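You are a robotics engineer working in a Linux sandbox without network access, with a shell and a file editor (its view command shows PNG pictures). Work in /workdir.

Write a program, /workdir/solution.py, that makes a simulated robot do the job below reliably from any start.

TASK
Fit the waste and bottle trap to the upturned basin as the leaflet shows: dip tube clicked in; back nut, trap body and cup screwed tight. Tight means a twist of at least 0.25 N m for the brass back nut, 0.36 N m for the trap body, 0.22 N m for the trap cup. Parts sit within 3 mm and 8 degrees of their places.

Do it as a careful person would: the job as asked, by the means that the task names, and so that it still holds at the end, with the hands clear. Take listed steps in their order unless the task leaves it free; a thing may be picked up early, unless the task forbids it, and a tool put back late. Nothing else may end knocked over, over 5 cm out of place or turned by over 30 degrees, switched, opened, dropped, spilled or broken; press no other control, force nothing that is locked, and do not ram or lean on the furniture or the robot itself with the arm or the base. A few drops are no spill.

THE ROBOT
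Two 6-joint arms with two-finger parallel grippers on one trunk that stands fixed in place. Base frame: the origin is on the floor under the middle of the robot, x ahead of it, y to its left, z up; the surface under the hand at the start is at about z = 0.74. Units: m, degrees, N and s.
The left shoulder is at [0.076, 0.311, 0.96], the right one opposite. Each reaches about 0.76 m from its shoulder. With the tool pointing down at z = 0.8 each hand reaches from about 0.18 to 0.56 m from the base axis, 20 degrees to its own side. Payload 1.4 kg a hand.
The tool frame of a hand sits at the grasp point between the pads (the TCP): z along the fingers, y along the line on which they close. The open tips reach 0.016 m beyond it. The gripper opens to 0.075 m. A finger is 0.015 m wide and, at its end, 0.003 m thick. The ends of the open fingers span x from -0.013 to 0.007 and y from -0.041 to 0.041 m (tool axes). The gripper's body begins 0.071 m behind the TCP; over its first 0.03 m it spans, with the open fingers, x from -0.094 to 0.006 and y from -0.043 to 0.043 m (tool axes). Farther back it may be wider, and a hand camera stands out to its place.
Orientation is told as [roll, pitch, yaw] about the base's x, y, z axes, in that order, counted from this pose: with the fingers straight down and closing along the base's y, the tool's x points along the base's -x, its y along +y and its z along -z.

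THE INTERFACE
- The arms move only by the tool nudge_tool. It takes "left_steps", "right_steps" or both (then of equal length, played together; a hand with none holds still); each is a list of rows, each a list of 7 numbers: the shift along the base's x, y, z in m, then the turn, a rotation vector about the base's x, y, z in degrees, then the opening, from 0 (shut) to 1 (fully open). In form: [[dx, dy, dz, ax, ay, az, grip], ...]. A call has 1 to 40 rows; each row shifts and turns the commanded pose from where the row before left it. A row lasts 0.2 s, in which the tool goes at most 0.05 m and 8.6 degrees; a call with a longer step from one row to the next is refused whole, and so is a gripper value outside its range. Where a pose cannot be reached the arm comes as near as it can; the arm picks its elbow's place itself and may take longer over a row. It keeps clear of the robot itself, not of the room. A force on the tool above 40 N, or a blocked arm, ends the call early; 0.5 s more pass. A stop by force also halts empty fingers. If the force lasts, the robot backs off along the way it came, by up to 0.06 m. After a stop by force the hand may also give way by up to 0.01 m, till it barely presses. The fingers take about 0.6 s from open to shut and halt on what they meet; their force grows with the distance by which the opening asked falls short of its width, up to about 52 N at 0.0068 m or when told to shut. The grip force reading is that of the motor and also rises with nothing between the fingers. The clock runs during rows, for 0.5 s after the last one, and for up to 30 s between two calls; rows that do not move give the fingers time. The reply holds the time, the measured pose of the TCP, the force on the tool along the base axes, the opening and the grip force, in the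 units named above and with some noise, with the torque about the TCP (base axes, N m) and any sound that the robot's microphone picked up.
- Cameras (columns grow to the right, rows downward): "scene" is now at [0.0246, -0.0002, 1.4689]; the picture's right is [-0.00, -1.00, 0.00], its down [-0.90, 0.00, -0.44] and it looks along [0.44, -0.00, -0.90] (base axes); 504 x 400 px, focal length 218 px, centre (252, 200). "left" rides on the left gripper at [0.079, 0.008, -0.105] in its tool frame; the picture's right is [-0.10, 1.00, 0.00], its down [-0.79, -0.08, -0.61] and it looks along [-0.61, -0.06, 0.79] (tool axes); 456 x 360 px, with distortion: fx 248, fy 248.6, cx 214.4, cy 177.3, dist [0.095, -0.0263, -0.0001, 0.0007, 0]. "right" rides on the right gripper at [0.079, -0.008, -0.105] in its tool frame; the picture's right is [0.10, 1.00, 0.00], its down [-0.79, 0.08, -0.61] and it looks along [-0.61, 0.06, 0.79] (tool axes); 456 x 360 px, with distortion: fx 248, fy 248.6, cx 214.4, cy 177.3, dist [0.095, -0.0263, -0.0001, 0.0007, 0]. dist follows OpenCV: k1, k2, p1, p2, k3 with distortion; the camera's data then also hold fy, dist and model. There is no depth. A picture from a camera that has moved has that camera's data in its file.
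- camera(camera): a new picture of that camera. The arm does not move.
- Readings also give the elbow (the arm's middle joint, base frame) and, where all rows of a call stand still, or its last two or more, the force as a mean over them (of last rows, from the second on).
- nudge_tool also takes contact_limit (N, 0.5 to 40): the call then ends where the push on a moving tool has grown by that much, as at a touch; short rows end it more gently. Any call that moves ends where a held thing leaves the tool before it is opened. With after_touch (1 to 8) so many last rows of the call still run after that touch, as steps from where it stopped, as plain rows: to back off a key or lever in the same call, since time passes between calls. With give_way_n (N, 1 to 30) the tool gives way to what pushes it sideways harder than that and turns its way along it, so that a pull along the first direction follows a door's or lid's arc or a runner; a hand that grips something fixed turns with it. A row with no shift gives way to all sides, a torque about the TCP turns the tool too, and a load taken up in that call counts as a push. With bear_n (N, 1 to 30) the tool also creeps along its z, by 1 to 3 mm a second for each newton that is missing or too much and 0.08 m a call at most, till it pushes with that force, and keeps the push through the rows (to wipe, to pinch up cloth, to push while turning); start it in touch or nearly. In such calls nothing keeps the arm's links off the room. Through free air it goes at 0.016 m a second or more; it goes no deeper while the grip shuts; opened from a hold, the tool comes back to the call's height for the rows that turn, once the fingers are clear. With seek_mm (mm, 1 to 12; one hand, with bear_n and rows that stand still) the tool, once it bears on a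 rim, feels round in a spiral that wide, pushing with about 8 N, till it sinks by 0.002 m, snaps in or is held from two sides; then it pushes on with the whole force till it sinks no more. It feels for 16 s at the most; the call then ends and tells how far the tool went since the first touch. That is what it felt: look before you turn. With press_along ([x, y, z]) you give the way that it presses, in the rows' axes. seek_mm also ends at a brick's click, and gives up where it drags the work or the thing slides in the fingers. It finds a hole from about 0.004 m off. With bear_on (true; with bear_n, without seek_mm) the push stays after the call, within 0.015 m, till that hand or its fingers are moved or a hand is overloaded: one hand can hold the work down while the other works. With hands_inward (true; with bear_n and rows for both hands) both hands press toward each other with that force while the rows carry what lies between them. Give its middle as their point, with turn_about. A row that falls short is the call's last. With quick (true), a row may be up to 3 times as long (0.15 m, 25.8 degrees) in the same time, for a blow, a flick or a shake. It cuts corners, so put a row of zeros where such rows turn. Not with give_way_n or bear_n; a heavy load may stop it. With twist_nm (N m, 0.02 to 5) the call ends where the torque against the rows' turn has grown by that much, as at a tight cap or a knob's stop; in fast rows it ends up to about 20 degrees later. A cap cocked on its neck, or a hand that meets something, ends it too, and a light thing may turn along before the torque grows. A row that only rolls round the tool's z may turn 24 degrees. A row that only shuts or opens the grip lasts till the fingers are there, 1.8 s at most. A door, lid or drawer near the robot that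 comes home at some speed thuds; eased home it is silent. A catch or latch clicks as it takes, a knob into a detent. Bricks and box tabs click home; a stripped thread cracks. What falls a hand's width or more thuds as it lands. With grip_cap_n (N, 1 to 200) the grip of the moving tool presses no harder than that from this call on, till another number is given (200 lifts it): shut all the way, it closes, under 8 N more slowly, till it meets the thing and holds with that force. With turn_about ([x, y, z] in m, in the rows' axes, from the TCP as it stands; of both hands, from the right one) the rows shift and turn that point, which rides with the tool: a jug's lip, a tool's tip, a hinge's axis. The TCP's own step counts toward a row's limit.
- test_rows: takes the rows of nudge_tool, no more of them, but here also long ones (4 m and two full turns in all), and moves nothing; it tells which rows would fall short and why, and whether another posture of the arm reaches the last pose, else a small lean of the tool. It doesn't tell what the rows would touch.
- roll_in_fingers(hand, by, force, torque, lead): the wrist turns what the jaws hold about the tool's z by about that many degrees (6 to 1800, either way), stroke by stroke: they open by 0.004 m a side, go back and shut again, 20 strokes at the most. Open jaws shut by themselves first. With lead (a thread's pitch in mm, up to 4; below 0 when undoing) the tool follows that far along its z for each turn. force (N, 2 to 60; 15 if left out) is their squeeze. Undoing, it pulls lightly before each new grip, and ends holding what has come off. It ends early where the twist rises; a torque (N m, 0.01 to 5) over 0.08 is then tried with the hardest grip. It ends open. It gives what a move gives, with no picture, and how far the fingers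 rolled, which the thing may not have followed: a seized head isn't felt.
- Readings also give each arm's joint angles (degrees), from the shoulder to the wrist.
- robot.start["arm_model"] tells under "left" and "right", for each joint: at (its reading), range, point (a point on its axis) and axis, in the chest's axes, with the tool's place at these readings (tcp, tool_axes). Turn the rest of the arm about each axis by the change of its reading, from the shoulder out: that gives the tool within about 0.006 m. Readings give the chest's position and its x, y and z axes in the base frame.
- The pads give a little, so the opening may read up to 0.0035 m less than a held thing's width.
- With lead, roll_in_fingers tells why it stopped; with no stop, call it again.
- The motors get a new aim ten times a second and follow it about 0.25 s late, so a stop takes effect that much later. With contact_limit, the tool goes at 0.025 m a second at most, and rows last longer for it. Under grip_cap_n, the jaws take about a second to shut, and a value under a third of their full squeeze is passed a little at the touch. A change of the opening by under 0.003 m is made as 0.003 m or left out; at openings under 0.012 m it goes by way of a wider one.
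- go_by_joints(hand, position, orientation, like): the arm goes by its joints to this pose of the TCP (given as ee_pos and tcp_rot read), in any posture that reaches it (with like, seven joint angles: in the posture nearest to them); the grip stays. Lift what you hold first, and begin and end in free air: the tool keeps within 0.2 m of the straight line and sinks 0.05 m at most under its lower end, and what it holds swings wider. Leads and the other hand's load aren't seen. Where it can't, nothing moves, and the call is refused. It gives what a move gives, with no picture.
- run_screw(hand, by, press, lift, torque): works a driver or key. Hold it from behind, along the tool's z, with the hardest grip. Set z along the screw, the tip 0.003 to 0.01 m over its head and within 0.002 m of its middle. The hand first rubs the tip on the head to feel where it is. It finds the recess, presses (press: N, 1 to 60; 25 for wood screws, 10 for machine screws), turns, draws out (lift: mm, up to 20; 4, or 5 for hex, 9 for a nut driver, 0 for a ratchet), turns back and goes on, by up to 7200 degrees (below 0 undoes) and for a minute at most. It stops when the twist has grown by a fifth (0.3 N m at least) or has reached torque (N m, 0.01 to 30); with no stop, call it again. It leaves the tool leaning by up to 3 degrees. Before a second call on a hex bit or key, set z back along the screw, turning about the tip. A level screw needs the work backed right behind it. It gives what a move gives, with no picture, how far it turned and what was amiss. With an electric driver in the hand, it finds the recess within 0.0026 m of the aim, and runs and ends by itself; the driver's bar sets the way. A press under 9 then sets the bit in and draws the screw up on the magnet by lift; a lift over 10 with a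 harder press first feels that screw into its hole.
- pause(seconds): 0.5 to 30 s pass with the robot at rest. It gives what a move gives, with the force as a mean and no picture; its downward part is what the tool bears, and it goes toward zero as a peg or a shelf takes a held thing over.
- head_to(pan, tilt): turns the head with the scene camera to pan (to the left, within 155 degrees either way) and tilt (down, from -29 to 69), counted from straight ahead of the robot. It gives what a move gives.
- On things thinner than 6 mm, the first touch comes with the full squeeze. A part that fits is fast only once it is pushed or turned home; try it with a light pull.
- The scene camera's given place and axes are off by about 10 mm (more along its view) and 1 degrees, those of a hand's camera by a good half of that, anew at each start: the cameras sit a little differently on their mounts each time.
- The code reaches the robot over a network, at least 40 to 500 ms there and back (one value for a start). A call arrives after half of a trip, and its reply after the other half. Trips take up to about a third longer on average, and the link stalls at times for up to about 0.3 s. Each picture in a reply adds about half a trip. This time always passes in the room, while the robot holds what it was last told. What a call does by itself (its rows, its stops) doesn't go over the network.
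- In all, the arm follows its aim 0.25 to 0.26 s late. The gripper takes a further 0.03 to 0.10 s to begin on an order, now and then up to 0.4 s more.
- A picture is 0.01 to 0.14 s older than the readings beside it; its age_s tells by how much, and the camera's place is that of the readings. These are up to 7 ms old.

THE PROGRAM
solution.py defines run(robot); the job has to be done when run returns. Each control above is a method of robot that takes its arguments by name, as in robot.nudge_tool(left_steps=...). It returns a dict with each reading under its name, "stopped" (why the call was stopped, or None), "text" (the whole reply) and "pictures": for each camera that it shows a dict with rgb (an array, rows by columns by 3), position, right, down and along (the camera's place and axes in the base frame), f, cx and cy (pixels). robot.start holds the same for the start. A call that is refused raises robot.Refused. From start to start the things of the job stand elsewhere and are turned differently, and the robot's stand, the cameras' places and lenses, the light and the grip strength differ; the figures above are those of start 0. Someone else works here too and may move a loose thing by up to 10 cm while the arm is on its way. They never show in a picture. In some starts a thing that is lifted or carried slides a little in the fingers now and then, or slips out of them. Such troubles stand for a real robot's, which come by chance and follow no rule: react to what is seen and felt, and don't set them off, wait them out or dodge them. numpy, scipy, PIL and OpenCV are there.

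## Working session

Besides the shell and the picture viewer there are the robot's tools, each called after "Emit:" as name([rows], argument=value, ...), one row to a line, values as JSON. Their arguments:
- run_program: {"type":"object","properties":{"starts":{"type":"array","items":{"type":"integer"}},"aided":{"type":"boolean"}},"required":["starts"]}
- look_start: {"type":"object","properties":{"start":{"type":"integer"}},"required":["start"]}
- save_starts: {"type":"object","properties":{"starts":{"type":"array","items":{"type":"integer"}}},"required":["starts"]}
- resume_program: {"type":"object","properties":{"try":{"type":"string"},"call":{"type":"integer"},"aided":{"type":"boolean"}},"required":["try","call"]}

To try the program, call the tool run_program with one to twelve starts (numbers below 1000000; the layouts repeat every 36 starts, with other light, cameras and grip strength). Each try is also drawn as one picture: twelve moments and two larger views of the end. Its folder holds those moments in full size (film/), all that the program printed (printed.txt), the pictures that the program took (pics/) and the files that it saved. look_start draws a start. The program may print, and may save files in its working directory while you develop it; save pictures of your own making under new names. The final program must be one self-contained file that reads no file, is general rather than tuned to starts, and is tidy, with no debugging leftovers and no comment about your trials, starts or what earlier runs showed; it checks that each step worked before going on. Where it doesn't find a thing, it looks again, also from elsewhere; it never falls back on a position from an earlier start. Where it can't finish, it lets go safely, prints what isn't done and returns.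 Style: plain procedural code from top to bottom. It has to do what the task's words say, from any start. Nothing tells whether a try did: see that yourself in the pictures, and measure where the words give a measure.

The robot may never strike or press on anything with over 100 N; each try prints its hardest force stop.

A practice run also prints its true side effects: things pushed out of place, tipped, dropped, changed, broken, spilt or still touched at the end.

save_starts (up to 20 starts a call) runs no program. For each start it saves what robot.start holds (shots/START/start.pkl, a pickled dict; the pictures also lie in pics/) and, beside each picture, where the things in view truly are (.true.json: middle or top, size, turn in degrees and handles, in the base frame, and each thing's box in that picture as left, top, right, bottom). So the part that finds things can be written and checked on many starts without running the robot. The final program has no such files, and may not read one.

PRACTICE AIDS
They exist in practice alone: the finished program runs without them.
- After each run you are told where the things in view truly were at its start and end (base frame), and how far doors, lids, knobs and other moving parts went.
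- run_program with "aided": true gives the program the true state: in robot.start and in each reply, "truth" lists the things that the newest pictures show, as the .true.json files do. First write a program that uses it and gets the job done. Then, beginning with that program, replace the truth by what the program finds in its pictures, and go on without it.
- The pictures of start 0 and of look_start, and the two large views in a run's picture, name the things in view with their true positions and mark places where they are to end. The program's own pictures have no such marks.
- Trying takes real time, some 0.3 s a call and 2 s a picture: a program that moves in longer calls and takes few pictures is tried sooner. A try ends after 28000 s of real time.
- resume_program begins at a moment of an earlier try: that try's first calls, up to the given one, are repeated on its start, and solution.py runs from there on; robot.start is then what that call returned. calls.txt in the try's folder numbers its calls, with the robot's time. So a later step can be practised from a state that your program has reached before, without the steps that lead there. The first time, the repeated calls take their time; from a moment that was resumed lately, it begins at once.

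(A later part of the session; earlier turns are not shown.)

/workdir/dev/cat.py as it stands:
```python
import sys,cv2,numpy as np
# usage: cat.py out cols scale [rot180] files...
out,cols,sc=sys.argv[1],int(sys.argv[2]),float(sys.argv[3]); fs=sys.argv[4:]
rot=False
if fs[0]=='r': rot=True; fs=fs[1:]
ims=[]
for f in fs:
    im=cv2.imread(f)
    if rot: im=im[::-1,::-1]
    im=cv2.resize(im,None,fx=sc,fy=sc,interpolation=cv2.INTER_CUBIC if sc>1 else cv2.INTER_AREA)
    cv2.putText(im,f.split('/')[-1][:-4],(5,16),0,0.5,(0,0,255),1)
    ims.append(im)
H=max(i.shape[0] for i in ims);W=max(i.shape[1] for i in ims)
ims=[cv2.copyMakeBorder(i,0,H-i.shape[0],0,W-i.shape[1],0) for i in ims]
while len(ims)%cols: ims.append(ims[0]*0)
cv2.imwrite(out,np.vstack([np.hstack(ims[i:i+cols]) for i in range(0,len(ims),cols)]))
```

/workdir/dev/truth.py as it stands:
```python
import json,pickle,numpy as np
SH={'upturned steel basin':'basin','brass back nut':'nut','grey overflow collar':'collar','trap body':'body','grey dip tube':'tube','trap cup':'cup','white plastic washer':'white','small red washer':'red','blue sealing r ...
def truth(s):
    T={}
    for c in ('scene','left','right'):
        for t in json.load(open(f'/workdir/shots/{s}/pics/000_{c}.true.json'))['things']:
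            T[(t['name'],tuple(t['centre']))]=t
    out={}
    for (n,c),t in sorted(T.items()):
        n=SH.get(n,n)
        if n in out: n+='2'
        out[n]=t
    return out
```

```bash
cd /workdir; cat > dev/mo.py <<'E'
import numpy as np, cv2, pickle
from scipy.spatial.transform import Rotation
np.set_printoptions(precision=4,suppress=True,linewidth=170)
UP=np.array([0.,0,1]); DOWN_POSE=np.diag([-1.,1,-1])
SIDE={'left':1.,'right':-1.}
Q_LOW=np.radians([-148,-88,2,-88,2,-118]); Q_HIGH=np.radians([173,118,175,88,178,118])
UPPER=0.264; FORE=np.hypot(0.245,0.06); FORE_BEND=np.arctan2(0.06,0.245); WRIST=0.074
ROLL_TO_TCP=np.array([0.044,0,0.1663])
S={}
def turn(v): return Rotation.from_rotvec(v).as_matrix()
def turn_of(R): return Rotation.from_matrix(R).as_rotvec()
def rot(rpy): return Rotation.from_euler('xyz',rpy,degrees=True).as_matrix()@DOWN_POSE
def rpy(R): return Rotation.from_matrix(R@DOWN_POSE).as_euler('xyz',degrees=True)
def forward(hand,q):
    """q: azimuth, shoulder, elbow, wrist pitch, wrist lean, roll (right arm's signs for both arms)"""
    q=np.asarray(q,float)
    az,a,e,w,l,r=np.moveaxis(q,-1,0)
    f=a+e-np.pi/2-FORE_BEND; t=a+e+w-np.pi
    x=0.02+UPPER*np.sin(a)+FORE*np.cos(f)-WRIST*np.sin(t)
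    z=0.96+UPPER*np.cos(a)-FORE*np.sin(f)-WRIST*np.cos(t)
    c=np.stack([0.06+x*np.cos(az),0.3*SIDE[hand]+x*np.sin(az),z],-1)
    R=(Rotation.from_euler('ZYX',np.stack([az,t,np.pi/2-l],-1))*Rotation.from_rotvec(-r[...,None]*UP)).as_matrix()@DOWN_POSE
    return c+R@ROLL_TO_TCP,R
def inverse(hand,p,R):
    c=p-R@ROLL_TO_TCP-[0.06,0.3*SIDE[hand],0.96]
    az=np.arctan2(c[...,1],c[...,0])
    M=Rotation.from_rotvec(-az[...,None]*UP).as_matrix()@R@DOWN_POSE
    t=np.arctan2(M[...,0,2],M[...,2,2]); t=np.where(t>2,t-2*np.pi,t)
    l=np.pi/2+np.arcsin(np.clip(M[...,1,2],-1,1))
    r=-np.arctan2(M[...,1,0],M[...,1,1])
    x=np.hypot(c[...,0],c[...,1])-0.02+WRIST*np.sin(t); z=c[...,2]+WRIST*np.cos(t)
    k=(x*x+z*z-UPPER**2-FORE**2)/(2*UPPER*FORE)
    bend=np.arccos(np.clip(k,-1,1))
    a=np.arctan2(x,z)-np.arctan2(FORE*np.sin(bend),UPPER+FORE*np.cos(bend))
    e=bend+FORE_BEND
    return np.stack([az,a,e,t+np.pi-a-e,l,r],-1)
def margin(q):
    lo=Q_LOW.copy(); lo[2]=FORE_BEND
    return np.degrees(np.minimum(q-lo,Q_HIGH-q).min(-1))
def pose(h):
    r=S['r']; return np.array(r[h+'_ee_pos']),rot(r[h+'_tcp_rot'])
def joints(h): return inverse(h,*pose(h))
def init(robot):
    S.update(robot=robot,r=robot.start,log=[],cmd={},grip={},lag={},dir={})
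    for h in SIDE:
        S['cmd'][h]=pose(h); S['grip'][h]=1.0; S['lag'][h]=np.radians([[0.4,1.4,1.2,1.2,1.5,1.1]]*2); S['dir'][h]=np.zeros(6)
def send(h,poses,grips=None,rest=1,**kw):
    rows=[];p0,R0=S['cmd'][h]
    for i,(p,R) in enumerate(poses):
        g=S['grip'][h] if grips is None else grips[i]
        d=p-p0;v=np.degrees(turn_of(R@R0.T)); n=int(max(np.linalg.norm(d)/0.049,np.linalg.norm(v)/8.5))+1
        rows+=[[*map(float,d/n),*map(float,v/n),float(g)]]*n
        p0,R0=p,R
    rows+=[[0,0,0,0,0,0,float(g)]]*rest
    S['grip'][h]=g
    for i in range(0,len(rows),40):
        r=S['r']=S['robot'].nudge_tool(**{h+'_steps':rows[i:i+40]},**kw)
        if r['stopped']: break
    S['cmd'][h]=pose(h) if r['stopped'] else (p0,R0)
    if r['stopped'] or 'short' in r['text'] or 'sound' in r['text'] or 'hear' in r['text']: print('   !!',extra(r))
    return r
STD=('t:','left_','right_','chest','head pan','left joints','right joints')
def extra(r): return ' | '.join(l for l in r['text'].split('\n') if not l.startswith(STD))
def follow(h,path,grips=None,rest=1,**kw):
    q0=joints(h); qs=inverse(h,np.array([p for p,R in path]),np.array([R for p,R in path]))
    if margin(qs).min()<2: print('   margin',margin(qs).min(),np.degrees(qs[margin(qs).argmin()]))
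    off=inverse(h,*S['cmd'][h])-q0; way=np.zeros(6); poses=[]; ref=q0.copy()
    for q in qs:
        d=q-ref; mv=abs(d)>np.radians(0.03)
        way=np.where(mv,np.sign(d),way); ref=np.where(mv,q,ref)
        off=np.where(way>0,S['lag'][h][0],np.where(way<0,-S['lag'][h][1],off))
        poses.append(forward(h,q+off))
    r=send(h,poses,grips,rest,**kw)
    q1=joints(h); S['last']=(way,np.degrees(q1-qs[-1]),np.degrees(off))
    if not r['stopped'] and S.get('learn',True):
        seen=qs[-1]+off-q1
        for j in range(6):
            if way[j]:
                k=0 if way[j]>0 else 1
                if abs(q1[j]-q0[j])>np.radians(0.05) or True:
                    S['lag'][h][k,j]+=S.get('gain',0.7)*(way[j]*seen[j]-S['lag'][h][k,j])
        S['lag'][h]=np.clip(S['lag'][h],0,np.radians(4))
    return r
def line(p0,R0,p1,R1,step=0.03,deg=6):
    v=turn_of(R1@R0.T); n=int(max(np.linalg.norm(p1-p0)/step,np.degrees(np.linalg.norm(v))/deg))+1
    return [(p0+(p1-p0)*k/n,turn(v*k/n)@R0) for k in range(1,n+1)]
def go(h,p,R=None,step=0.03,deg=6,grip=None,**kw):
    p0,R0=pose(h); R=R0 if R is None else R
    if grip is not None: S['grip'][h]=grip
    return follow(h,line(p0,R0,np.array(p,float),R,step,deg),**kw)
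def settle(h,p,R,tol=0.0007,n=4):
    for i in range(n):
        if np.linalg.norm(pose(h)[0]-p)<tol: break
        go(h,p,R)
    return pose(h)[0]-p
def grip(h,g,rows=1,**kw):
    S['grip'][h]=g
    return send(h,[S['cmd'][h]],rest=rows-1,**kw)
def tilted(az,tilt):
    return rot([0,-tilt,az])
def bearing(h,p): return np.degrees(np.arctan2(p[1]-0.3*SIDE[h],p[0]-0.06))
def pic(c,name=None):
    r=S['robot'].camera(camera=c); p=r['pictures'][c]
    if 'truth' in r: S['truth']=r['truth']
    if name:
        cv2.imwrite(f'x_{name}.png',p['rgb'][:,:,::-1])
        pickle.dump(dict(name=name,cam=c,pic=p,read={k:v for k,v in S['r'].items() if k not in('pictures','text')},truth=r.get('truth'),cmd=dict(S['cmd'])),open(f'x_{name}.pkl','wb'))
    return p
E
cat > dev/a3.py <<'E'
import sys; sys.path.insert(0,'dev')
from mo import *
for s in (0,5,9):
  d=pickle.load(open(f'shots/{s}/start.pkl','rb'))
  for h in SIDE:
    q=inverse(h,np.array(d[h+'_ee_pos']),rot(d[h+'_tcp_rot'])); p,R=forward(h,q)
    print(np.degrees(q),d[h+'_joint angles'],p-d[h+'_ee_pos'],rpy(R)-d[h+'_tcp_rot'])
am,L=pickle.load(open('runs/006_start0/mv.pkl','rb'))
for h,p,R,r in L[55::20]:
    q=inverse(h,np.array(r[h+'_ee_pos']),rot(r[h+'_tcp_rot']));print(np.degrees(q),r[h+'_joint angles'])
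E
python3 dev/a3.py
cat > solution.py <<'E'
import sys; sys.path.insert(0,'/workdir/dev')
from mo import *
def run(robot):
    init(robot); rng=np.random.default_rng(0)
    go('left',[0.25,0.55,1.0],rot([0,-10,30]))
    h='right'
    for c,t in (([0.42,-0.2,0.9],10),([0.42,0.04,0.95],35),([0.51,0.136,0.98],55)):
        c=np.array(c); R=tilted(bearing(h,c),t)
        for i in range(8):
            p=c+rng.normal(size=3)*(0.015 if i<4 else 0.002)
            for k in range(3):
                go(h,p,R)
                way,e,off=S['last']
                print(i,k,'err',np.round((pose(h)[0]-p)*1e3,1),way,np.round(e,2),np.round(off,2))
E
```

```text
[34.5734  5.3964 99.1285 75.7799 89.9158 33.8729] [-34.6, 5.4, 0.0, 99.1, 75.9, 90.1, -33.8] [-0. -0. -0.] [-0.  0.  0.]
[28.0474 10.9572 83.2031 85.7872 89.2402 27.1496] [28.1, 11.0, 0.0, 83.1, 85.8, 89.2, 27.1] [ 0.  0. -0.] [0. 0. 0.]
[40.9902  5.4296 99.2653 75.3644 89.2954 40.192 ] [-41.0, 5.4, 0.0, 99.2, 75.4, 90.7, -40.2] [-0.  0. -0.] [-0.  0.  0.]
[41.4741 12.8698 78.427  86.7463 90.6484 41.1498] [41.5, 12.9, 0.0, 78.4, 86.7, 90.6, 41.1] [ 0.  0. -0.] [ 0.  0. -0.]
[-9.7156  4.7048 99.2916 75.5594 89.6222 -9.4155] [9.7, 4.7, 0.0, 99.2, 75.6, 90.4, 9.4] [0. 0. 0.] [-0. -0. -0.]
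[46.4715 21.3279 78.6646 79.8605 89.1524 45.3757] [46.5, 21.3, 0.0, 78.7, 79.9, 89.1, 45.3] [ 0. -0.  0.] [-0.  0. -0.]
[13.7226 29.1673 73.6407 74.0598 90.222  13.203 ] [13.8, 29.2, 0.0, 73.6, 74.1, 90.2, 13.2]
[16.6563 31.8493 67.199  77.1074 93.8104 17.2332] [16.6, 31.9, 0.0, 67.1, 77.1, 93.8, 17.2]
[37.0268 48.4019 50.4063 80.3548 90.8656  4.3268] [37.0, 48.4, 0.0, 50.5, 80.3, 90.8, 4.3]
[35.5504 48.8164 49.4349 80.3027 90.8939  3.6496] [35.6, 48.8, 0.0, 49.5, 80.3, 90.8, 3.7]
[36.3685 45.1925 58.6951 73.5628 91.3379  7.3623] [36.3, 45.2, 0.0, 58.6, 73.6, 91.3, 7.3]
[36.7414 44.8258 53.4822 67.3842 92.4786  6.9193] [36.7, 44.8, 0.0, 53.5, 67.4, 92.5, 6.9]
```

Emit:
run_program(starts=[0])

```text
start 0: the program ran to its end; ended at 79 s after 73 calls; force stops 0; side effects: none; picture: runs/007_start0/film.png
truly, at the start (base frame, m): upturned steel basin middle [0.422, 0.043, 0.806], turned -89.0 degrees; thick rubber washer middle [0.347, 0.449, 0.757], turned -87.0 degrees; grey overflow collar middle [0.349, -0.194, 0.75], turned 37.0 degrees; thick rubber washer middle [0.356, 0.269, 0.757], turned -87.0 degrees; white plastic washer middle [0.351, 0.359, 0.755], turned -87.0 degrees; small red washer middle [0.446, 0.313, 0.755], turned -87.0 degrees; blue sealing ring middle [0.441, 0.413, 0.756], turned -87.0 degrees; brass back nut middle [0.208, -0.005, 0.745], turned -32.0 degrees; trap body middle [0.466, -0.178, 0.766], turned -84.0 degrees; grey dip tube middle [0.359, -0.393, 0.756], turned -20.0 degrees; trap cup middle [0.473, -0.427, 0.764], turned -47.0 degrees; washer board middle [0.397, 0.361, 0.747], turned -87.0 degrees
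truly, at the end (base frame, m): upturned steel basin middle [0.422, 0.043, 0.806], turned -89.0 degrees; thick rubber washer middle [0.347, 0.449, 0.757], turned -87.0 degrees; grey overflow collar middle [0.349, -0.194, 0.75], turned 37.0 degrees; thick rubber washer middle [0.356, 0.269, 0.757], turned -87.0 degrees; white plastic washer middle [0.351, 0.359, 0.755], turned -87.0 degrees; small red washer middle [0.446, 0.313, 0.755], turned -87.0 degrees; blue sealing ring middle [0.441, 0.413, 0.756], turned -87.0 degrees; brass back nut middle [0.208, -0.005, 0.745], turned -32.0 degrees; trap body middle [0.466, -0.178, 0.766], turned -84.0 degrees; trap leaflet middle [0.744, 0.229, 0.873], turned -93.0 degrees; washer board middle [0.397, 0.361, 0.747], turned -87.0 degrees; thread tape spool middle [0.35, 0.82, 0.748], turned -90.0 degrees
1.  0. -1.  1. -1.] [ 0.06 -0.48  0.97 -0.89  0.25  0.02] [ 0.18  1.12  1.51 -1.54  0.71 -0.81]
1 2 err [ 0.8 -1.4 -2.9] [-1.  1. -1.  1. -1.  0.] [-0.15 -0.21  1.09 -0.98 -0.03 -0.09] [-0.19  1.46 -0.2   0.27 -0.68 -0.83]
2 0 err [ 0.5 -1.8 -4.3] [ 1.  1. -1.  1.  1.  1.] [-0.21  0.25  0.16  0.18 -0.27 -0.17] [ 0.14  1.61 -0.96  0.95  0.54  0.72]
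2 1 err [-1.1  0.2 -1.5] [ 1. -1. -1. -1.  1.  1.] [ 0.13  0.09 -0.    0.22  0.2   0.08] [ 0.29 -1.81 -1.07 -0.92  0.73  0.84]
2 2 err [ 0.2 -0.3 -0.6] [-1. -1.  0. -1. -1. -1.] [-0.04  0.15 -0.25  0.29 -0.02 -0.08] [-0.08 -1.88 -1.07 -1.07 -0.66 -0.83]
3 0 err [-0.4  0.1 -4.9] [-1.  1.  1. -1. -1. -1.] [ 0.09  0.56 -0.32  0.46  0.24  0.14] [-0.06  1.43  1.51 -1.28 -0.65 -0.77]
3 1 err [-0.2 -0.1 -4. ] [-1. -1.  1. -1. -1. -1.] [-0.01  0.39 -0.1   0.21 -0.04  0.09] [-0.12 -1.98  1.73 -1.59 -0.82 -0.87]
3 2 err [ 0.4 -1.  -4.1] [ 0. -1.  1. -1.  1. -1.] [-0.08  0.26  0.21 -0.07  0.04 -0.06] [-0.11 -2.26  1.8  -1.74  0.59 -0.94]
4 0 err [0.3 1.4 1.8] [ 1.  1. -1.  1.  1.  1.] [-0.02 -0.18  0.31 -0.73 -0.43 -0.29] [ 0.2   1.04 -1.07  0.82  0.56  0.78]
4 1 err [-0.7 -0.8  3. ] [ 0.  1. -1.  1.  1.  1.] [ 0.04 -0.11 -0.64  0.95  0.19  0.13] [ 0.22  1.17 -1.29  1.33  0.87  0.99]
4 2 err [-0.  -0.9 -0.6] [-1.  1.  1. -1. -1. -1.] [-0.07 -0.1   0.23 -0.03 -0.06 -0.04] [-0.11  1.24  1.65 -1.69 -0.79 -0.89]
5 0 err [ 2.6 -0.2  1.4] [ 1.  1. -1. -1.  1.  1.] [-0.16  0.26 -0.56  0.01  0.09  0.13] [ 0.21  1.31 -0.84 -1.67  0.73  0.9 ]
5 1 err [1.1 1.5 1.5] [ 1. -1.  1.  0. -1. -1.] [-0.02  0.11 -0.18 -0.42 -0.2  -0.07] [ 0.32 -2.44  1.49 -1.68 -0.75 -0.86]
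5 2 err [-0.3  0.  -0.8] [ 0. -1.  1.  1.  1.  1.] [ 0.    0.03  0.05  0.01 -0.04  0.11] [ 0.34 -2.51  1.62  0.67  0.67  0.8 ]
6 0 err [-0.8  0.7 -0.9] [-1.  1. -1.  1. -1. -1.] [ 0.07 -0.14  0.5  -0.47 -0.07  0.09] [-0.06  1.13 -0.45  0.66 -0.61 -0.81]
6 1 err [ 0.3 -0.4  0. ] [-1.  1. -1.  1.  1. -1.] [-0.02  0.28 -0.7   0.72  0.1  -0.07] [-0.11  1.23 -0.8   0.99  0.69 -0.88]
6 2 err [-0.8  0.4 -2.5] [ 0. -1.  1. -1. -1.  1.] [ 0.08 -0.12  0.77 -0.65  0.04  0.1 ] [-0.09 -2.53  1.58 -1.67 -0.56  0.72]
7 0 err [0.3 1.  3.5] [ 1. -1.  1. -1.  1.  1.] [ 0.05 -0.08 -0.39  0.07 -0.01 -0.14] [ 0.33 -2.45  1.05 -1.22  0.62  0.65]
7 1 err [ 1.4 -0.2  0. ] [-1.  1.  1. -1.  0.  1.] [-0.07  0.08 -0.   -0.27  0.12  0.01] [-0.1   1.03  1.32 -1.27  0.63  0.75]
7 2 err [-0.2  1.3  1.3] [ 1. -1.  0.  1. -1.  0.] [ 0.09  0.05 -0.25  0.   -0.03  0.04] [ 0.3  -2.39  1.32  0.48 -0.59  0.74]
```

```bash
cd /workdir; cat $(ls -d runs/* | tail -1)/printed.txt
```

```text
0 0 err [-2.2  0.7 -4.3] [-1.  1.  1. -1. -1. -1.] [-0.16  0.24  0.66 -0.39 -0.82 -0.14] [-0.4  1.4  1.2 -1.2 -1.5 -1.1]
0 1 err [-2.2 -2.  -0.7] [ 1. -1. -1.  1.  1.  1.] [0.14 0.01 0.16 0.43 0.81 0.07] [ 0.4 -1.4 -1.2  1.2  1.5  1.1]
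0 2 err [ 1.5 -0.8  2.4] [-1.  0. -1. -1. -1. -1.] [-0.21 -0.01 -0.54  0.35 -0.15 -0.29] [-0.29 -1.41 -1.31 -0.92 -0.93 -1.01]
1 0 err [-0.1  1.9 -0.7] [-1. -1.  1. -1.  0. -1.] [ 0.24  0.03  0.12 -0.25 -0.06  0.26] [-0.14 -1.41  0.73 -1.17 -0.77 -0.81]
1 1 err [-0.3 -0.3 -0.2] [-1. -1. -1.  1.  1. -1.] [ 0.11 -0.07  0.15 -0.09  0.27 -0.16] [-0.3  -1.43 -0.93  0.9   0.93 -0.98]
1 2 err [-2.1  1.  -0.8] [-1.  1. -1.  1. -1.  1.] [ 0.13  0.12  0.02  0.36 -0.13  0.35] [-0.38  1.23 -1.04  0.96 -0.82  1.05]
2 0 err [-0.2  0.5 -0.6] [ 1.  1. -1. -1.  1.  1.] [ 0.16  0.03  0.1  -0.13  0.21  0.08] [ 0.3   1.15 -1.05 -0.99  0.74  0.81]
2 1 err [ 0.1 -1.4  0.4] [-1. -1. -1.  1. -1. -1.] [-0.2  -0.08  0.04  0.04 -0.01 -0.07] [-0.47 -1.38 -1.12  0.71 -0.73 -0.87]
2 2 err [ 1.1  0.7 -0.1] [ 1.  1. -1. -1.  0.  1.] [ 0.01  0.01  0.02 -0.33 -0.09  0.03] [ 0.19  1.12 -1.15 -0.9  -0.72  0.75]
3 0 err [2.4 1.4 3.7] [-1. -1.  1. -1. -1. -1.] [ 0.07  0.01 -0.88  0.47 -0.09  0.1 ] [-0.33 -1.33  0.65 -0.67 -0.72 -0.82]
3 1 err [-0.3 -0.6 -0.2] [-1.  0.  1. -1.  1. -1.] [ 0.03  0.    0.05  0.05  0.16 -0.24] [-0.39 -1.34  1.26 -1.    0.59 -0.89]
3 2 err [4.  0.8 2.9] [-1.  0. -1. -1. -1.  1.] [-0.03 -0.02 -0.65 -0.13 -0.03 -0.11] [-0.41 -1.34 -1.16 -1.03 -0.66  0.73]
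4 0 err [-1.2 -0.4 -2.4] [ 1.  1. -1.  1.  1.  1.] [ 0.    0.31  0.13  0.06 -0.01 -0.07] [ 0.18  1.12 -0.7   0.68  0.48  0.8 ]
4 1 err [-1.3  0.6 -1. ] [ 0. -1. -1. -1.  0.  1.] [ 0.14  0.18 -0.02  0.24  0.04  0.26] [ 0.18 -1.33 -0.79 -0.94  0.49  0.86]
4 2 err [ 1.3  0.2 -0.8] [-1. -1.  0. -1. -1. -1.] [-0.11  0.13  0.   -0.33 -0.18  0.11] [-0.39 -1.46 -0.78 -1.11 -0.64 -0.72]
5 0 err [-0.8  0.2 -0.4] [-1.  1. -1.  1.  1. -1.] [ 0.05 -0.24  0.42 -0.29  0.05  0.27] [-0.31  0.9  -0.78  0.64  0.49 -0.8 ]
5 1 err [-0.9  0.2  0.9] [-1.  1. -1.  1. -1. -1.] [ 0.02 -0.14 -0.02  0.26 -0.09  0.04] [-0.34  1.07 -1.08  0.84 -0.51 -0.99]
5 2 err [-0.  -0.   0.6] [ 0.  1.  0. -1.  1. -1.] [ 0.    0.05 -0.22  0.27 -0.01 -0.07] [-0.36  1.17 -1.06 -0.87  0.45 -1.02]
6 0 err [0.5 0.  0.8] [ 1.  1. -1.  1.  1.  1.] [-0.01 -0.03 -0.13  0.06 -0.02 -0.09] [ 0.18  1.13 -1.07  0.66  0.46  0.67]
6 1 err [-2.3 -0.7 -3.3] [ 0.  0.  1. -1.  0.  1.] [-0.   -0.08  0.89 -0.52 -0.01 -0.08] [ 0.2   1.16  1.23 -1.06  0.48  0.74]
6 2 err [-0.2 -0.1 -0.7] [ 0.  1. -1.  1.  0.  1.] [-0.    0.08  0.06 -0.04 -0.01 -0.08] [ 0.2   1.15 -0.97  0.62  0.49  0.79]
7 0 err [-1.   1.4 -0.3] [-1.  1. -1.  1. -1. -1.] [ 0.2  -0.03  0.11  0.02 -0.08  0.13] [-0.36  1.09 -1.01  0.64 -0.45 -0.97]
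7 1 err [ 0.6 -0.1  1.1] [-1.  0. -1.  0.  1. -1.] [ 0.02  0.15 -0.48  0.42  0.06 -0.25] [-0.5   1.12 -1.09  0.63  0.47 -1.06]
7 2 err [0.9 0.7 1.8] [ 0. -1.  1. -1. -1.  1.] [ 0.02 -0.05 -0.35  0.2  -0.08  0.14] [-0.52 -1.55  0.6  -0.7  -0.39  0.84]
0 0 err [-2.5 -1.7 -1.1] [ 1.  1. -1. -1.  1. -1.] [ 0.05 -0.23  0.42  0.31  0.01  0.  ] [ 0.19  1.11 -0.76 -0.84  0.43 -0.88]
0 1 err [ 1.5 -2.2 -0. ] [-1.  1. -1. -1.  0.  0.] [-0.26  0.09 -0.21  0.32  0.09 -0.16] [-0.52  1.28 -1.05 -1.06  0.42 -0.88]
0 2 err [0.7 1.  1.8] [ 1. -1.  1. -1. -1.  1.] [-0.01 -0.01 -0.26 -0.03 -0.13 -0.04] [ 0.16 -1.52  0.85 -1.28 -0.34  0.74]
1 0 err [0.3 1.  2.7] [ 1. -1.  1.  1.  1.  1.] [ 0.01 -0.19 -0.18 -0.03 -0.1   0.14] [ 0.17 -1.51  1.03  0.63  0.42  0.77]
1 1 err [-0.5  0.1  0.3] [ 0.  1.  1.  1.  1. -1.] [ 0.01 -0.07  0.04  0.03 -0.12 -0.02] [ 0.16  1.21  1.15  0.65  0.49 -0.88]
1 2 err [ 0.7  0.9 -0.6] [ 0.  1. -1. -1.  1.  0.] [ 0.01  0.19 -0.09 -0.2  -0.01 -0.02] [ 0.15  1.26 -0.9  -1.26  0.57 -0.86]
2 0 err [1.  0.9 1.3] [ 1.  1.  1. -1.  1.  1.] [-0.    0.2  -0.54  0.24 -0.04 -0.2 ] [ 0.16  1.13  1.13 -1.12  0.58  0.67]
2 1 err [0.9 0.5 1.7] [ 0. -1.  1. -1.  1.  1.] [-0.03  0.11 -0.5   0.29  0.02  0.03] [ 0.16 -1.37  1.5  -1.29  0.61  0.81]
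2 2 err [-0.5 -0.8 -1. ] [ 0. -1.  1. -1.  0.  0.] [-0.02  0.08 -0.01  0.23  0.02  0.04] [ 0.19 -1.45  1.86 -1.5   0.59  0.78]
3 0 err [ 2.  -1.   2.9] [-1.  1. -1.  1. -1. -1.] [-0.06 -0.58  0.56 -0.78  0.55  0.08] [-0.33  0.99 -0.84  0.63 -0.25 -0.87]
3 1 err [-1.7 -1.3 -1.1] [ 1.  1. -1.  1. -1. -1.] [ 0.15 -0.14  0.31  0.23  0.35 -0.08] [ 0.16  1.4  -1.23  1.17 -0.64 -0.93]
3 2 err [2.2 2.9 1.5] [-1.  1. -1. -1. -1.  1.] [-0.04  0.03 -0.   -0.92 -0.35 -0.06] [-0.29  1.5  -1.45 -1.66 -0.88  0.79]
4 0 err [-0.7 -3.1 -8.5] [ 1. -1.  1. -1.  1.  1.] [-0.24  0.52  0.72 -0.14 -0.16 -0.23] [ 0.06 -1.51  1.86 -1.01  0.59  0.83]
4 1 err [ 2.1 -0.6  3.7] [ 1. -1. -1.  1.  1.  1.] [-0.24  0.1  -0.96  0.76 -0.03  0.1 ] [ 0.23 -1.87 -1.45  1.01  0.7   0.99]
4 2 err [-2.2 -1.5  0.5] [ 1. -1.  1. -1.  0. -1.] [ 0.13 -0.37  0.3   0.37  0.24 -0.08] [ 0.4  -1.95  1.36 -0.91  0.73 -0.87]
5 0 err [-1.1  0.1 -4.5] [-1.  1. -1.  1. -1. -1.] [ 0.16  0.36  0.3  -0.16  0.23  0.18] [-0.26  1.48 -0.77  0.48 -0.64 -0.81]
5 1 err [-0.3  0.1 -2.2] [-1. -1. -1.  1. -1. -1.] [-0.06  0.19  0.15 -0.13 -0.31 -0.16] [-0.37 -1.69 -0.98  0.59 -0.8  -0.94]
5 2 err [-1.4  1.4 -1.6] [ 1. -1. -1.  1.  1.  1.] [ 0.23  0.11  0.17 -0.18 -0.   -0.01] [ 0.31 -1.82 -1.08  0.69  0.72  0.92]
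6 0 err [ 0.6 -0.3  1.1] [ 1.  1. -1. -1.  1.  1.] [-0.12 -0.31  0.38 -0.47 -0.19 -0.13] [ 0.15  1.23 -1.2  -1.17  0.73  0.92]
6 1 err [ 2.2  0.1 -0.4] [ 1.  1. -1.  1.  1.  1.] [-0.05  0.23 -0.17 -0.26  0.37  0.09] [ 0.23  1.45 -1.47  0.81  0.86  1.02]
6 2 err [ 0.4 -1.1 -0.7] [ 1. -1.  1.  1. -1. -1.] [-0.1   0.    0.13 -0.03  0.02 -0.12] [ 0.27 -1.89  1.15  0.99 -0.58 -0.83]
7 0 err [0.3 0.7 0.7] [ 1. -1. -1.  1.  1.  1.] [ 0.05  0.25 -0.56  0.42  0.05 -0.07] [ 0.34 -1.89 -1.35  1.01  0.6   0.95]
7 1 err [ 0.8 -1.4  0.4] [-1. -1.  1. -1. -1.  1.] [-0.22 -0.18  0.23 -0.15 -0.06  0.2 ] [-0.33 -2.07  1.06 -0.84 -0.59  1.  ]
7 2 err [-0.6  0.2 -0.6] [ 1.  1. -1.  1.  1. -1.] [ 0.09 -0.06  0.23 -0.17  0.07 -0.04] [ 0.3   1.29 -0.96  0.72  0.57 -0.75]
0 0 err [ 0.9 -0.5  3.8] [-1.  1. -1.  1. -1. -1.] [ 0.02  0.29 -1.31  0.82  0.46  0.18] [-0.18  1.33 -1.11  0.84 -0.55 -0.72]
0 1 err [ 0.2 -0.   5.3] [ 0. -1.  1. -1. -1. -1.] [-0.08  0.45 -1.96  1.32 -0.27 -0.05] [-0.19 -1.94  0.9  -0.74 -0.87 -0.84]
0 2 err [-2.4  0.3 -7.8] [ 1. -1.  1. -1.  1.  1.] [ 0.14  0.04  1.11 -0.25 -0.09  0.07] [ 0.24 -2.25  2.28 -1.66  0.52  0.86]
1 0 err [-0.5 -0.3  6.8] [ 1. -1.  1. -1.  1.  1.] [-0.05 -0.67 -0.01  0.07 -0.19  0.13] [ 0.14 -2.28  1.5  -1.49  0.58  0.81]
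1 1 err [-0.3 -0.4  0.5] [ 1.  1.  0. -1.  1. -1.] [ 0.06 -0.48  0.97 -0.89  0.25  0.02] [ 0.18  1.12  1.51 -1.54  0.71 -0.81]
1 2 err [ 0.8 -1.4 -2.9] [-1.  1. -1.  1. -1.  0.] [-0.15 -0.21  1.09 -0.98 -0.03 -0.09] [-0.19  1.46 -0.2   0.27 -0.68 -0.83]
2 0 err [ 0.5 -1.8 -4.3] [ 1.  1. -1.  1.  1.  1.] [-0.21  0.25  0.16  0.18 -0.27 -0.17] [ 0.14  1.61 -0.96  0.95  0.54  0.72]
2 1 err [-1.1  0.2 -1.5] [ 1. -1. -1. -1.  1.  1.] [ 0.13  0.09 -0.    0.22  0.2   0.08] [ 0.29 -1.81 -1.07 -0.92  0.73  0.84]
2 2 err [ 0.2 -0.3 -0.6] [-1. -1.  0. -1. -1. -1.] [-0.04  0.15 -0.25  0.29 -0.02 -0.08] [-0.08 -1.88 -1.07 -1.07 -0.66 -0.83]
3 0 err [-0.4  0.1 -4.9] [-1.  1.  1. -1. -1. -1.] [ 0.09  0.56 -0.32  0.46  0.24  0.14] [-0.06  1.43  1.51 -1.28 -0.65 -0.77]
3 1 err [-0.2 -0.1 -4. ] [-1. -1.  1. -1. -1. -1.] [-0.01  0.39 -0.1   0.21 -0.04  0.09] [-0.12 -1.98  1.73 -1.59 -0.82 -0.87]
3 2 err [ 0.4 -1.  -4.1] [ 0. -1.  1. -1.  1. -1.] [-0.08  0.26  0.21 -0.07  0.04 -0.06] [-0.11 -2.26  1.8  -1.74  0.59 -0.94]
4 0 err [0.3 1.4 1.8] [ 1.  1. -1.  1.  1.  1.] [-0.02 -0.18  0.31 -0.73 -0.43 -0.29] [ 0.2   1.04 -1.07  0.82  0.56  0.78]
4 1 err [-0.7 -0.8  3. ] [ 0.  1. -1.  1.  1.  1.] [ 0.04 -0.11 -0.64  0.95  0.19  0.13] [ 0.22  1.17 -1.29  1.33  0.87  0.99]
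4 2 err [-0.  -0.9 -0.6] [-1.  1.  1. -1. -1. -1.] [-0.07 -0.1   0.23 -0.03 -0.06 -0.04] [-0.11  1.24  1.65 -1.69 -0.79 -0.89]
5 0 err [ 2.6 -0.2  1.4] [ 1.  1. -1. -1.  1.  1.] [-0.16  0.26 -0.56  0.01  0.09  0.13] [ 0.21  1.31 -0.84 -1.67  0.73  0.9 ]
5 1 err [1.1 1.5 1.5] [ 1. -1.  1.  0. -1. -1.] [-0.02  0.11 -0.18 -0.42 -0.2  -0.07] [ 0.32 -2.44  1.49 -1.68 -0.75 -0.86]
5 2 err [-0.3  0.  -0.8] [ 0. -1.  1.  1.  1.  1.] [ 0.    0.03  0.05  0.01 -0.04  0.11] [ 0.34 -2.51  1.62  0.67  0.67  0.8 ]
6 0 err [-0.8  0.7 -0.9] [-1.  1. -1.  1. -1. -1.] [ 0.07 -0.14  0.5  -0.47 -0.07  0.09] [-0.06  1.13 -0.45  0.66 -0.61 -0.81]
6 1 err [ 0.3 -0.4  0. ] [-1.  1. -1.  1.  1. -1.] [-0.02  0.28 -0.7   0.72  0.1  -0.07] [-0.11  1.23 -0.8   0.99  0.69 -0.88]
6 2 err [-0.8  0.4 -2.5] [ 0. -1.  1. -1. -1.  1.] [ 0.08 -0.12  0.77 -0.65  0.04  0.1 ] [-0.09 -2.53  1.58 -1.67 -0.56  0.72]
7 0 err [0.3 1.  3.5] [ 1. -1.  1. -1.  1.  1.] [ 0.05 -0.08 -0.39  0.07 -0.01 -0.14] [ 0.33 -2.45  1.05 -1.22  0.62  0.65]
7 1 err [ 1.4 -0.2  0. ] [-1.  1.  1. -1.  0.  1.] [-0.07  0.08 -0.   -0.27  0.12  0.01] [-0.1   1.03  1.32 -1.27  0.63  0.75]
7 2 err [-0.2  1.3  1.3] [ 1. -1.  0.  1. -1.  0.] [ 0.09  0.05 -0.25  0.   -0.03  0.04] [ 0.3  -2.39  1.32  0.48 -0.59  0.74]
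```

```bash
cd /workdir
cat > dev/ex.py <<'E'
from mo import *
from truth import SH
def T(name,near=None):
    c=[t for t in S['r'].get('truth',S.get('truth')) if SH.get(t['name'])==name]
    if near is not None: c.sort(key=lambda t:np.linalg.norm(np.array(t['centre'])-near))
    return c[0] if c else None
def C(name,near=None): return np.array(T(name,near)['centre'])
def st(h,tag='',*names):
    r=S['r']; p,R=pose(h)
    print(tag,'t%.0f'%r['t'],np.round(p*1e3,1),r[h+'_tcp_rot'],'F',r[h+'_contact_force'],'T',r[h+'_wrist_torque'],'w',r[h+'_grip_width'],r[h+'_grip_force'],*[(n,t['centre'],t['yaw'],t['tilt'],t['size'] if n in('rubber','blue') else '') for n in names for t in [T(n,p)] if t])
def init2(robot):
    init(robot); S['gain']=0.0
    for h in SIDE: S['lag'][h]=np.radians([[0.25,1.15,1.05,0.8,0.55,0.8],[0.3,1.5,1.05,1.0,0.6,0.85]])
E
cat > solution.py <<'E'
import sys; sys.path.insert(0,'/workdir/dev')
from ex import *
def run(robot):
    init2(robot)
    go('right',[0.3,-0.3,1.0],tilted(0,10))
    h='left'; c=np.array([0.356,0.269,0.757]); R=tilted(-5,20)
    go(h,c+[0,0,0.06],R); pic(h,'a0')
    go(h,c+[0,0,0.025],R); pic(h,'a1')
    go(h,c+[0,0,0.010],R,step=0.005); settle(h,c+[0,0,0.010],R); pic(h,'a2'); st(h,'down','rubber')
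    grip(h,0,grip_cap_n=2); pic(h,'a3'); st(h,'cap2','rubber')
    go(h,c+[0,0,0.06],R); pic(h,'a4'); st(h,'up','rubber')
    grip(h,0,grip_cap_n=5); pic(h,'a5'); st(h,'cap5','rubber')
    grip(h,0,grip_cap_n=2); st(h,'cap2','rubber')
    go(h,c+[0,0,0.17],R)
    w=np.array([0.422,0.043,0.872]); R=tilted(bearing(h,w),20)
    go(h,w+[0,0,0.04],R); pic(h,'a6'); st(h,'over','rubber','basin')
    for i in range(3):
        p=pose(h)[0]; go(h,p+w+[0,0,0.012]-C('rubber',p),R); st(h,'al','rubber')
    pic(h,'a7')
    for i in range(12):
        p=pose(h)[0]; d=w-C('rubber',p); d[2]=-0.005; go(h,p+d,R); st(h,'dn','rubber','basin')
        if i in(3,7,11): pic(h,'b%d'%i)
    grip(h,1); st(h,'open','rubber','basin')
    go(h,w+[0,0,0.04],R); pic(h,'c'); st(h,'up','rubber','basin')
E
```

```text
(no output)
```

Emit:
run_program(starts=[0], aided=true)

```text
start 0: the program ran to its end; ended at 48 s after 43 calls; force stops 0; side effects: none; picture: runs/008_start0/film.png
truly, at the start (base frame, m): upturned steel basin middle [0.422, 0.043, 0.806], turned -89.0 degrees; thick rubber washer middle [0.347, 0.449, 0.757], turned -87.0 degrees; grey overflow collar middle [0.349, -0.194, 0.75], turned 37.0 degrees; thick rubber washer middle [0.356, 0.269, 0.757], turned -87.0 degrees; white plastic washer middle [0.351, 0.359, 0.755], turned -87.0 degrees; small red washer middle [0.446, 0.313, 0.755], turned -87.0 degrees; blue sealing ring middle [0.441, 0.413, 0.756], turned -87.0 degrees; brass back nut middle [0.208, -0.005, 0.745], turned -32.0 degrees; trap body middle [0.466, -0.178, 0.766], turned -84.0 degrees; grey dip tube middle [0.359, -0.393, 0.756], turned -20.0 degrees; trap cup middle [0.473, -0.427, 0.764], turned -47.0 degrees; washer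 board middle [0.397, 0.361, 0.747], turned -87.0 degrees
truly, at the end (base frame, m): upturned steel basin middle [0.422, 0.043, 0.806], turned -89.0 degrees; thick rubber washer middle [0.348, 0.449, 0.757], turned -87.0 degrees; grey overflow collar middle [0.349, -0.194, 0.75], turned 37.0 degrees; brass back nut middle [0.208, -0.005, 0.745], turned -32.0 degrees; trap body middle [0.466, -0.178, 0.766], turned -84.0 degrees; grey dip tube middle [0.359, -0.393, 0.756], turned -20.0 degrees; trap cup middle [0.473, -0.427, 0.764], turned -47.0 degrees; blue taped plastic pipe middle [0.368, -0.565, 0.792], turned -90.0 degrees; long copper pipe middle [0.432, -0.565, 0.804], turned -90.0 degrees; red taped copper pipe middle [0.368, -0.615, 0.792], turned -90.0 degrees; long plastic pipe middle [0.432, -0.615, 0.804], turned -90.0 degrees; pipe stand middle [0.4, -0.64, 0.753], turned -90.0 degrees; grey blanking plug middle [0.368, -0.665, 0.769], turned -90.0 degrees; red taped plastic pipe middle [0.432, -0.665, 0.786], turned -90.0 degrees
-87.0, 0, [0.059, 0.059, 0.006]) ('basin', [0.422, 0.043, 0.806], -89.0, 0, '')
   margin -2.1343308682397164 [-60.1516  60.7914  13.7608  90.1343  81.0386 -25.2492]
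   !! left hand out of reach, approached as far as the arm can: row 1 (row 1: joint 4 at its end (1 is at the shoulder); short by 0.034 m and 2.0 degrees)
dn t43 [ 314.4 -103.   981.9] [2.1, -16.4, -33.8] F [-0.3, 0.3, -2.8] T [-0.2, -0.17, 0.08] w 0.0 19.1 ('rubber', [0.356, 0.269, 0.757], -87.0, 0, [0.059, 0.059, 0.006]) ('basin', [0.422, 0.043, 0.806], -89.0, 0, '')
   margin -3.4757069868490773 [-59.4979  60.2471  13.7608  91.4757  81.1659 -24.6398]
   !! left hand out of reach, approached as far as the arm can: row 1 (row 1: joint 4 at its end (1 is at the shoulder); short by 0.036 m and 3.0 degrees)
dn t44 [314.3 -95.1 993.8] [1.9, -16.7, -33.6] F [-0.6, 2.1, -4.6] T [-0.24, -0.14, 0.07] w 0.0 19.5 ('rubber', [0.356, 0.269, 0.757], -87.0, 0, [0.059, 0.059, 0.006]) ('basin', [0.422, 0.043, 0.806], -89.0, 0, '')
   margin -4.654712765477895 [-59.0305  58.7095  13.7608  92.6547  81.2909 -24.3148]
   !! left hand out of reach, approached as far as the arm can: row 1 (row 1: joint 4 at its end (1 is at the shoulder); short by 0.023 m and 2.0 degrees)
dn t44 [ 315.4  -86.  1001.7] [2.0, -16.8, -33.3] F [4.2, -7.6, 2.6] T [-0.2, -0.13, 0.07] w 0.0 19.3 ('rubber', [0.356, 0.269, 0.757], -87.0, 0, [0.059, 0.059, 0.006]) ('basin', [0.422, 0.043, 0.806], -89.0, 0, '')
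   margin -5.698914093035163 [-58.4101  57.5681  13.7608  93.6989  81.2683 -23.961 ]
   !! left hand out of reach, approached as far as the arm can: row 1 (row 1: joint 4 at its end (1 is at the shoulder); short by 0.024 m and 2.0 degrees)
dn t45 [ 315.5  -74.5 1009.2] [2.3, -16.5, -33.3] F [5.0, -8.6, 3.7] T [-0.13, -0.11, 0.09] w 0.0 19.5 ('rubber', [0.356, 0.269, 0.757], -87.0, 0, [0.059, 0.059, 0.006]) ('basin', [0.422, 0.043, 0.806], -89.0, 0, '')
open t47 [ 314.9  -73.2 1007. ] [2.5, -16.0, -33.5] F [3.5, -7.1, 1.8] T [-0.13, -0.12, 0.06] w 0.075 0.0 ('rubber', [0.356, 0.269, 0.757], -87.0, 0, [0.059, 0.059, 0.006]) ('basin', [0.422, 0.043, 0.806], -89.0, 0, '')
   !! left hand out of reach, approached as far as the arm can: row 1 (row 1: joint 4 at its end (1 is at the shoulder); short by 0.025 m and 1.0 degrees)
up t48 [ 320.9  -54.7 1024.6] [2.3, -16.9, -32.6] F [4.9, -7.2, 4.0] T [-0.18, -0.11, 0.06] w 0.075 0.1 ('rubber', [0.356, 0.269, 0.757], -87.0, 0, [0.059, 0.059, 0.006]) ('basin', [0.422, 0.043, 0.806], -89.0, 0, '')
```

```bash
cd /workdir; R=$(ls -d runs/* | tail -1); head -n 14 $R/printed.txt; python3 dev/cat.py dev/z.png 4 1 r $R/x_{a1,a2,a3,a4,a5,a7,b3,b11}.png
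```

```text
down t12 [351.3 269.9 771.9] [0.1, -19.0, -5.0] F [-3.9, -2.7, 15.0] T [0.57, 0.0, 0.22] w 0.0748 0.1 ('rubber', [0.356, 0.269, 0.757], -87.0, 0, [0.059, 0.059, 0.006])
cap2 t17 [351.4 270.4 771.7] [0.3, -19.1, -5.0] F [-2.8, -1.3, 14.1] T [0.34, 0.09, 0.2] w 0.0694 5.2 ('rubber', [0.356, 0.269, 0.757], -87.0, 0, [0.059, 0.059, 0.006])
up t19 [360.1 268.8 823.4] [-0.1, -21.1, -5.1] F [0.4, -1.4, -1.8] T [0.02, -0.06, 0.09] w 0.0495 0.1 ('rubber', [0.356, 0.269, 0.757], -87.0, 0, [0.059, 0.059, 0.006])
cap5 t20 [360.1 268.8 823.4] [-0.1, -21.1, -5.1] F [-0.8, -0.8, -1.8] T [0.02, -0.06, 0.05] w 0.0345 0.1 ('rubber', [0.356, 0.269, 0.757], -87.0, 0, [0.059, 0.059, 0.006])
cap2 t21 [360.1 268.8 823.5] [-0.1, -21.0, -5.1] F [-0.9, -0.1, -1.8] T [0.01, -0.05, 0.05] w 0.0196 0.1 ('rubber', [0.356, 0.269, 0.757], -87.0, 0, [0.059, 0.059, 0.006])
over t25 [420.1  45.  909.2] [-0.1, -20.0, -35.5] F [-6.7, 4.4, -3.1] T [-0.03, -0.06, 0.08] w 0.0 19.2 ('rubber', [0.356, 0.269, 0.757], -87.0, 0, [0.059, 0.059, 0.006]) ('basin', [0.422, 0.043, 0.806], -89.0, 0, '')
   margin 0.0 [-42.5797  62.151   13.7608  84.2245  87.62    -6.7097]
al t28 [402.8 -86.  976.1] [-0.6, -21.8, -35.3] F [0.7, 0.1, -1.4] T [-0.09, -0.01, -0.08] w 0.0 19.3 ('rubber', [0.356, 0.269, 0.757], -87.0, 0, [0.059, 0.059, 0.006])
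   margin 0.0 [-49.9662  60.2923  13.7608  84.8615  85.173  -13.6566]
al t31 [ 345.8 -127.1  968.9] [-0.7, -20.8, -35.0] F [0.3, 0.2, -0.6] T [-0.2, -0.1, -0.04] w 0.0 19.4 ('rubber', [0.356, 0.269, 0.757], -87.0, 0, [0.059, 0.059, 0.006])
   margin 0.0 [-57.5903  61.0591  13.7608  85.7044  82.7855 -21.195 ]
al t33 [ 301.2 -143.5  946.3] [1.2, -17.3, -35.8] F [1.5, -3.4, -0.7] T [0.03, 0.02, -0.07] w 0.0 19.3 ('rubber', [0.356, 0.269, 0.757], -87.0, 0, [0.059, 0.059, 0.006])
   margin 0.0 [-62.8362  64.873   13.7608  86.0271  81.1244 -26.0517]
   !! left hand out of reach, approached as far as the arm can: row 4 (row 4: the arm would meet the other arm; short by 0.012 m and 0.0 degrees)
```

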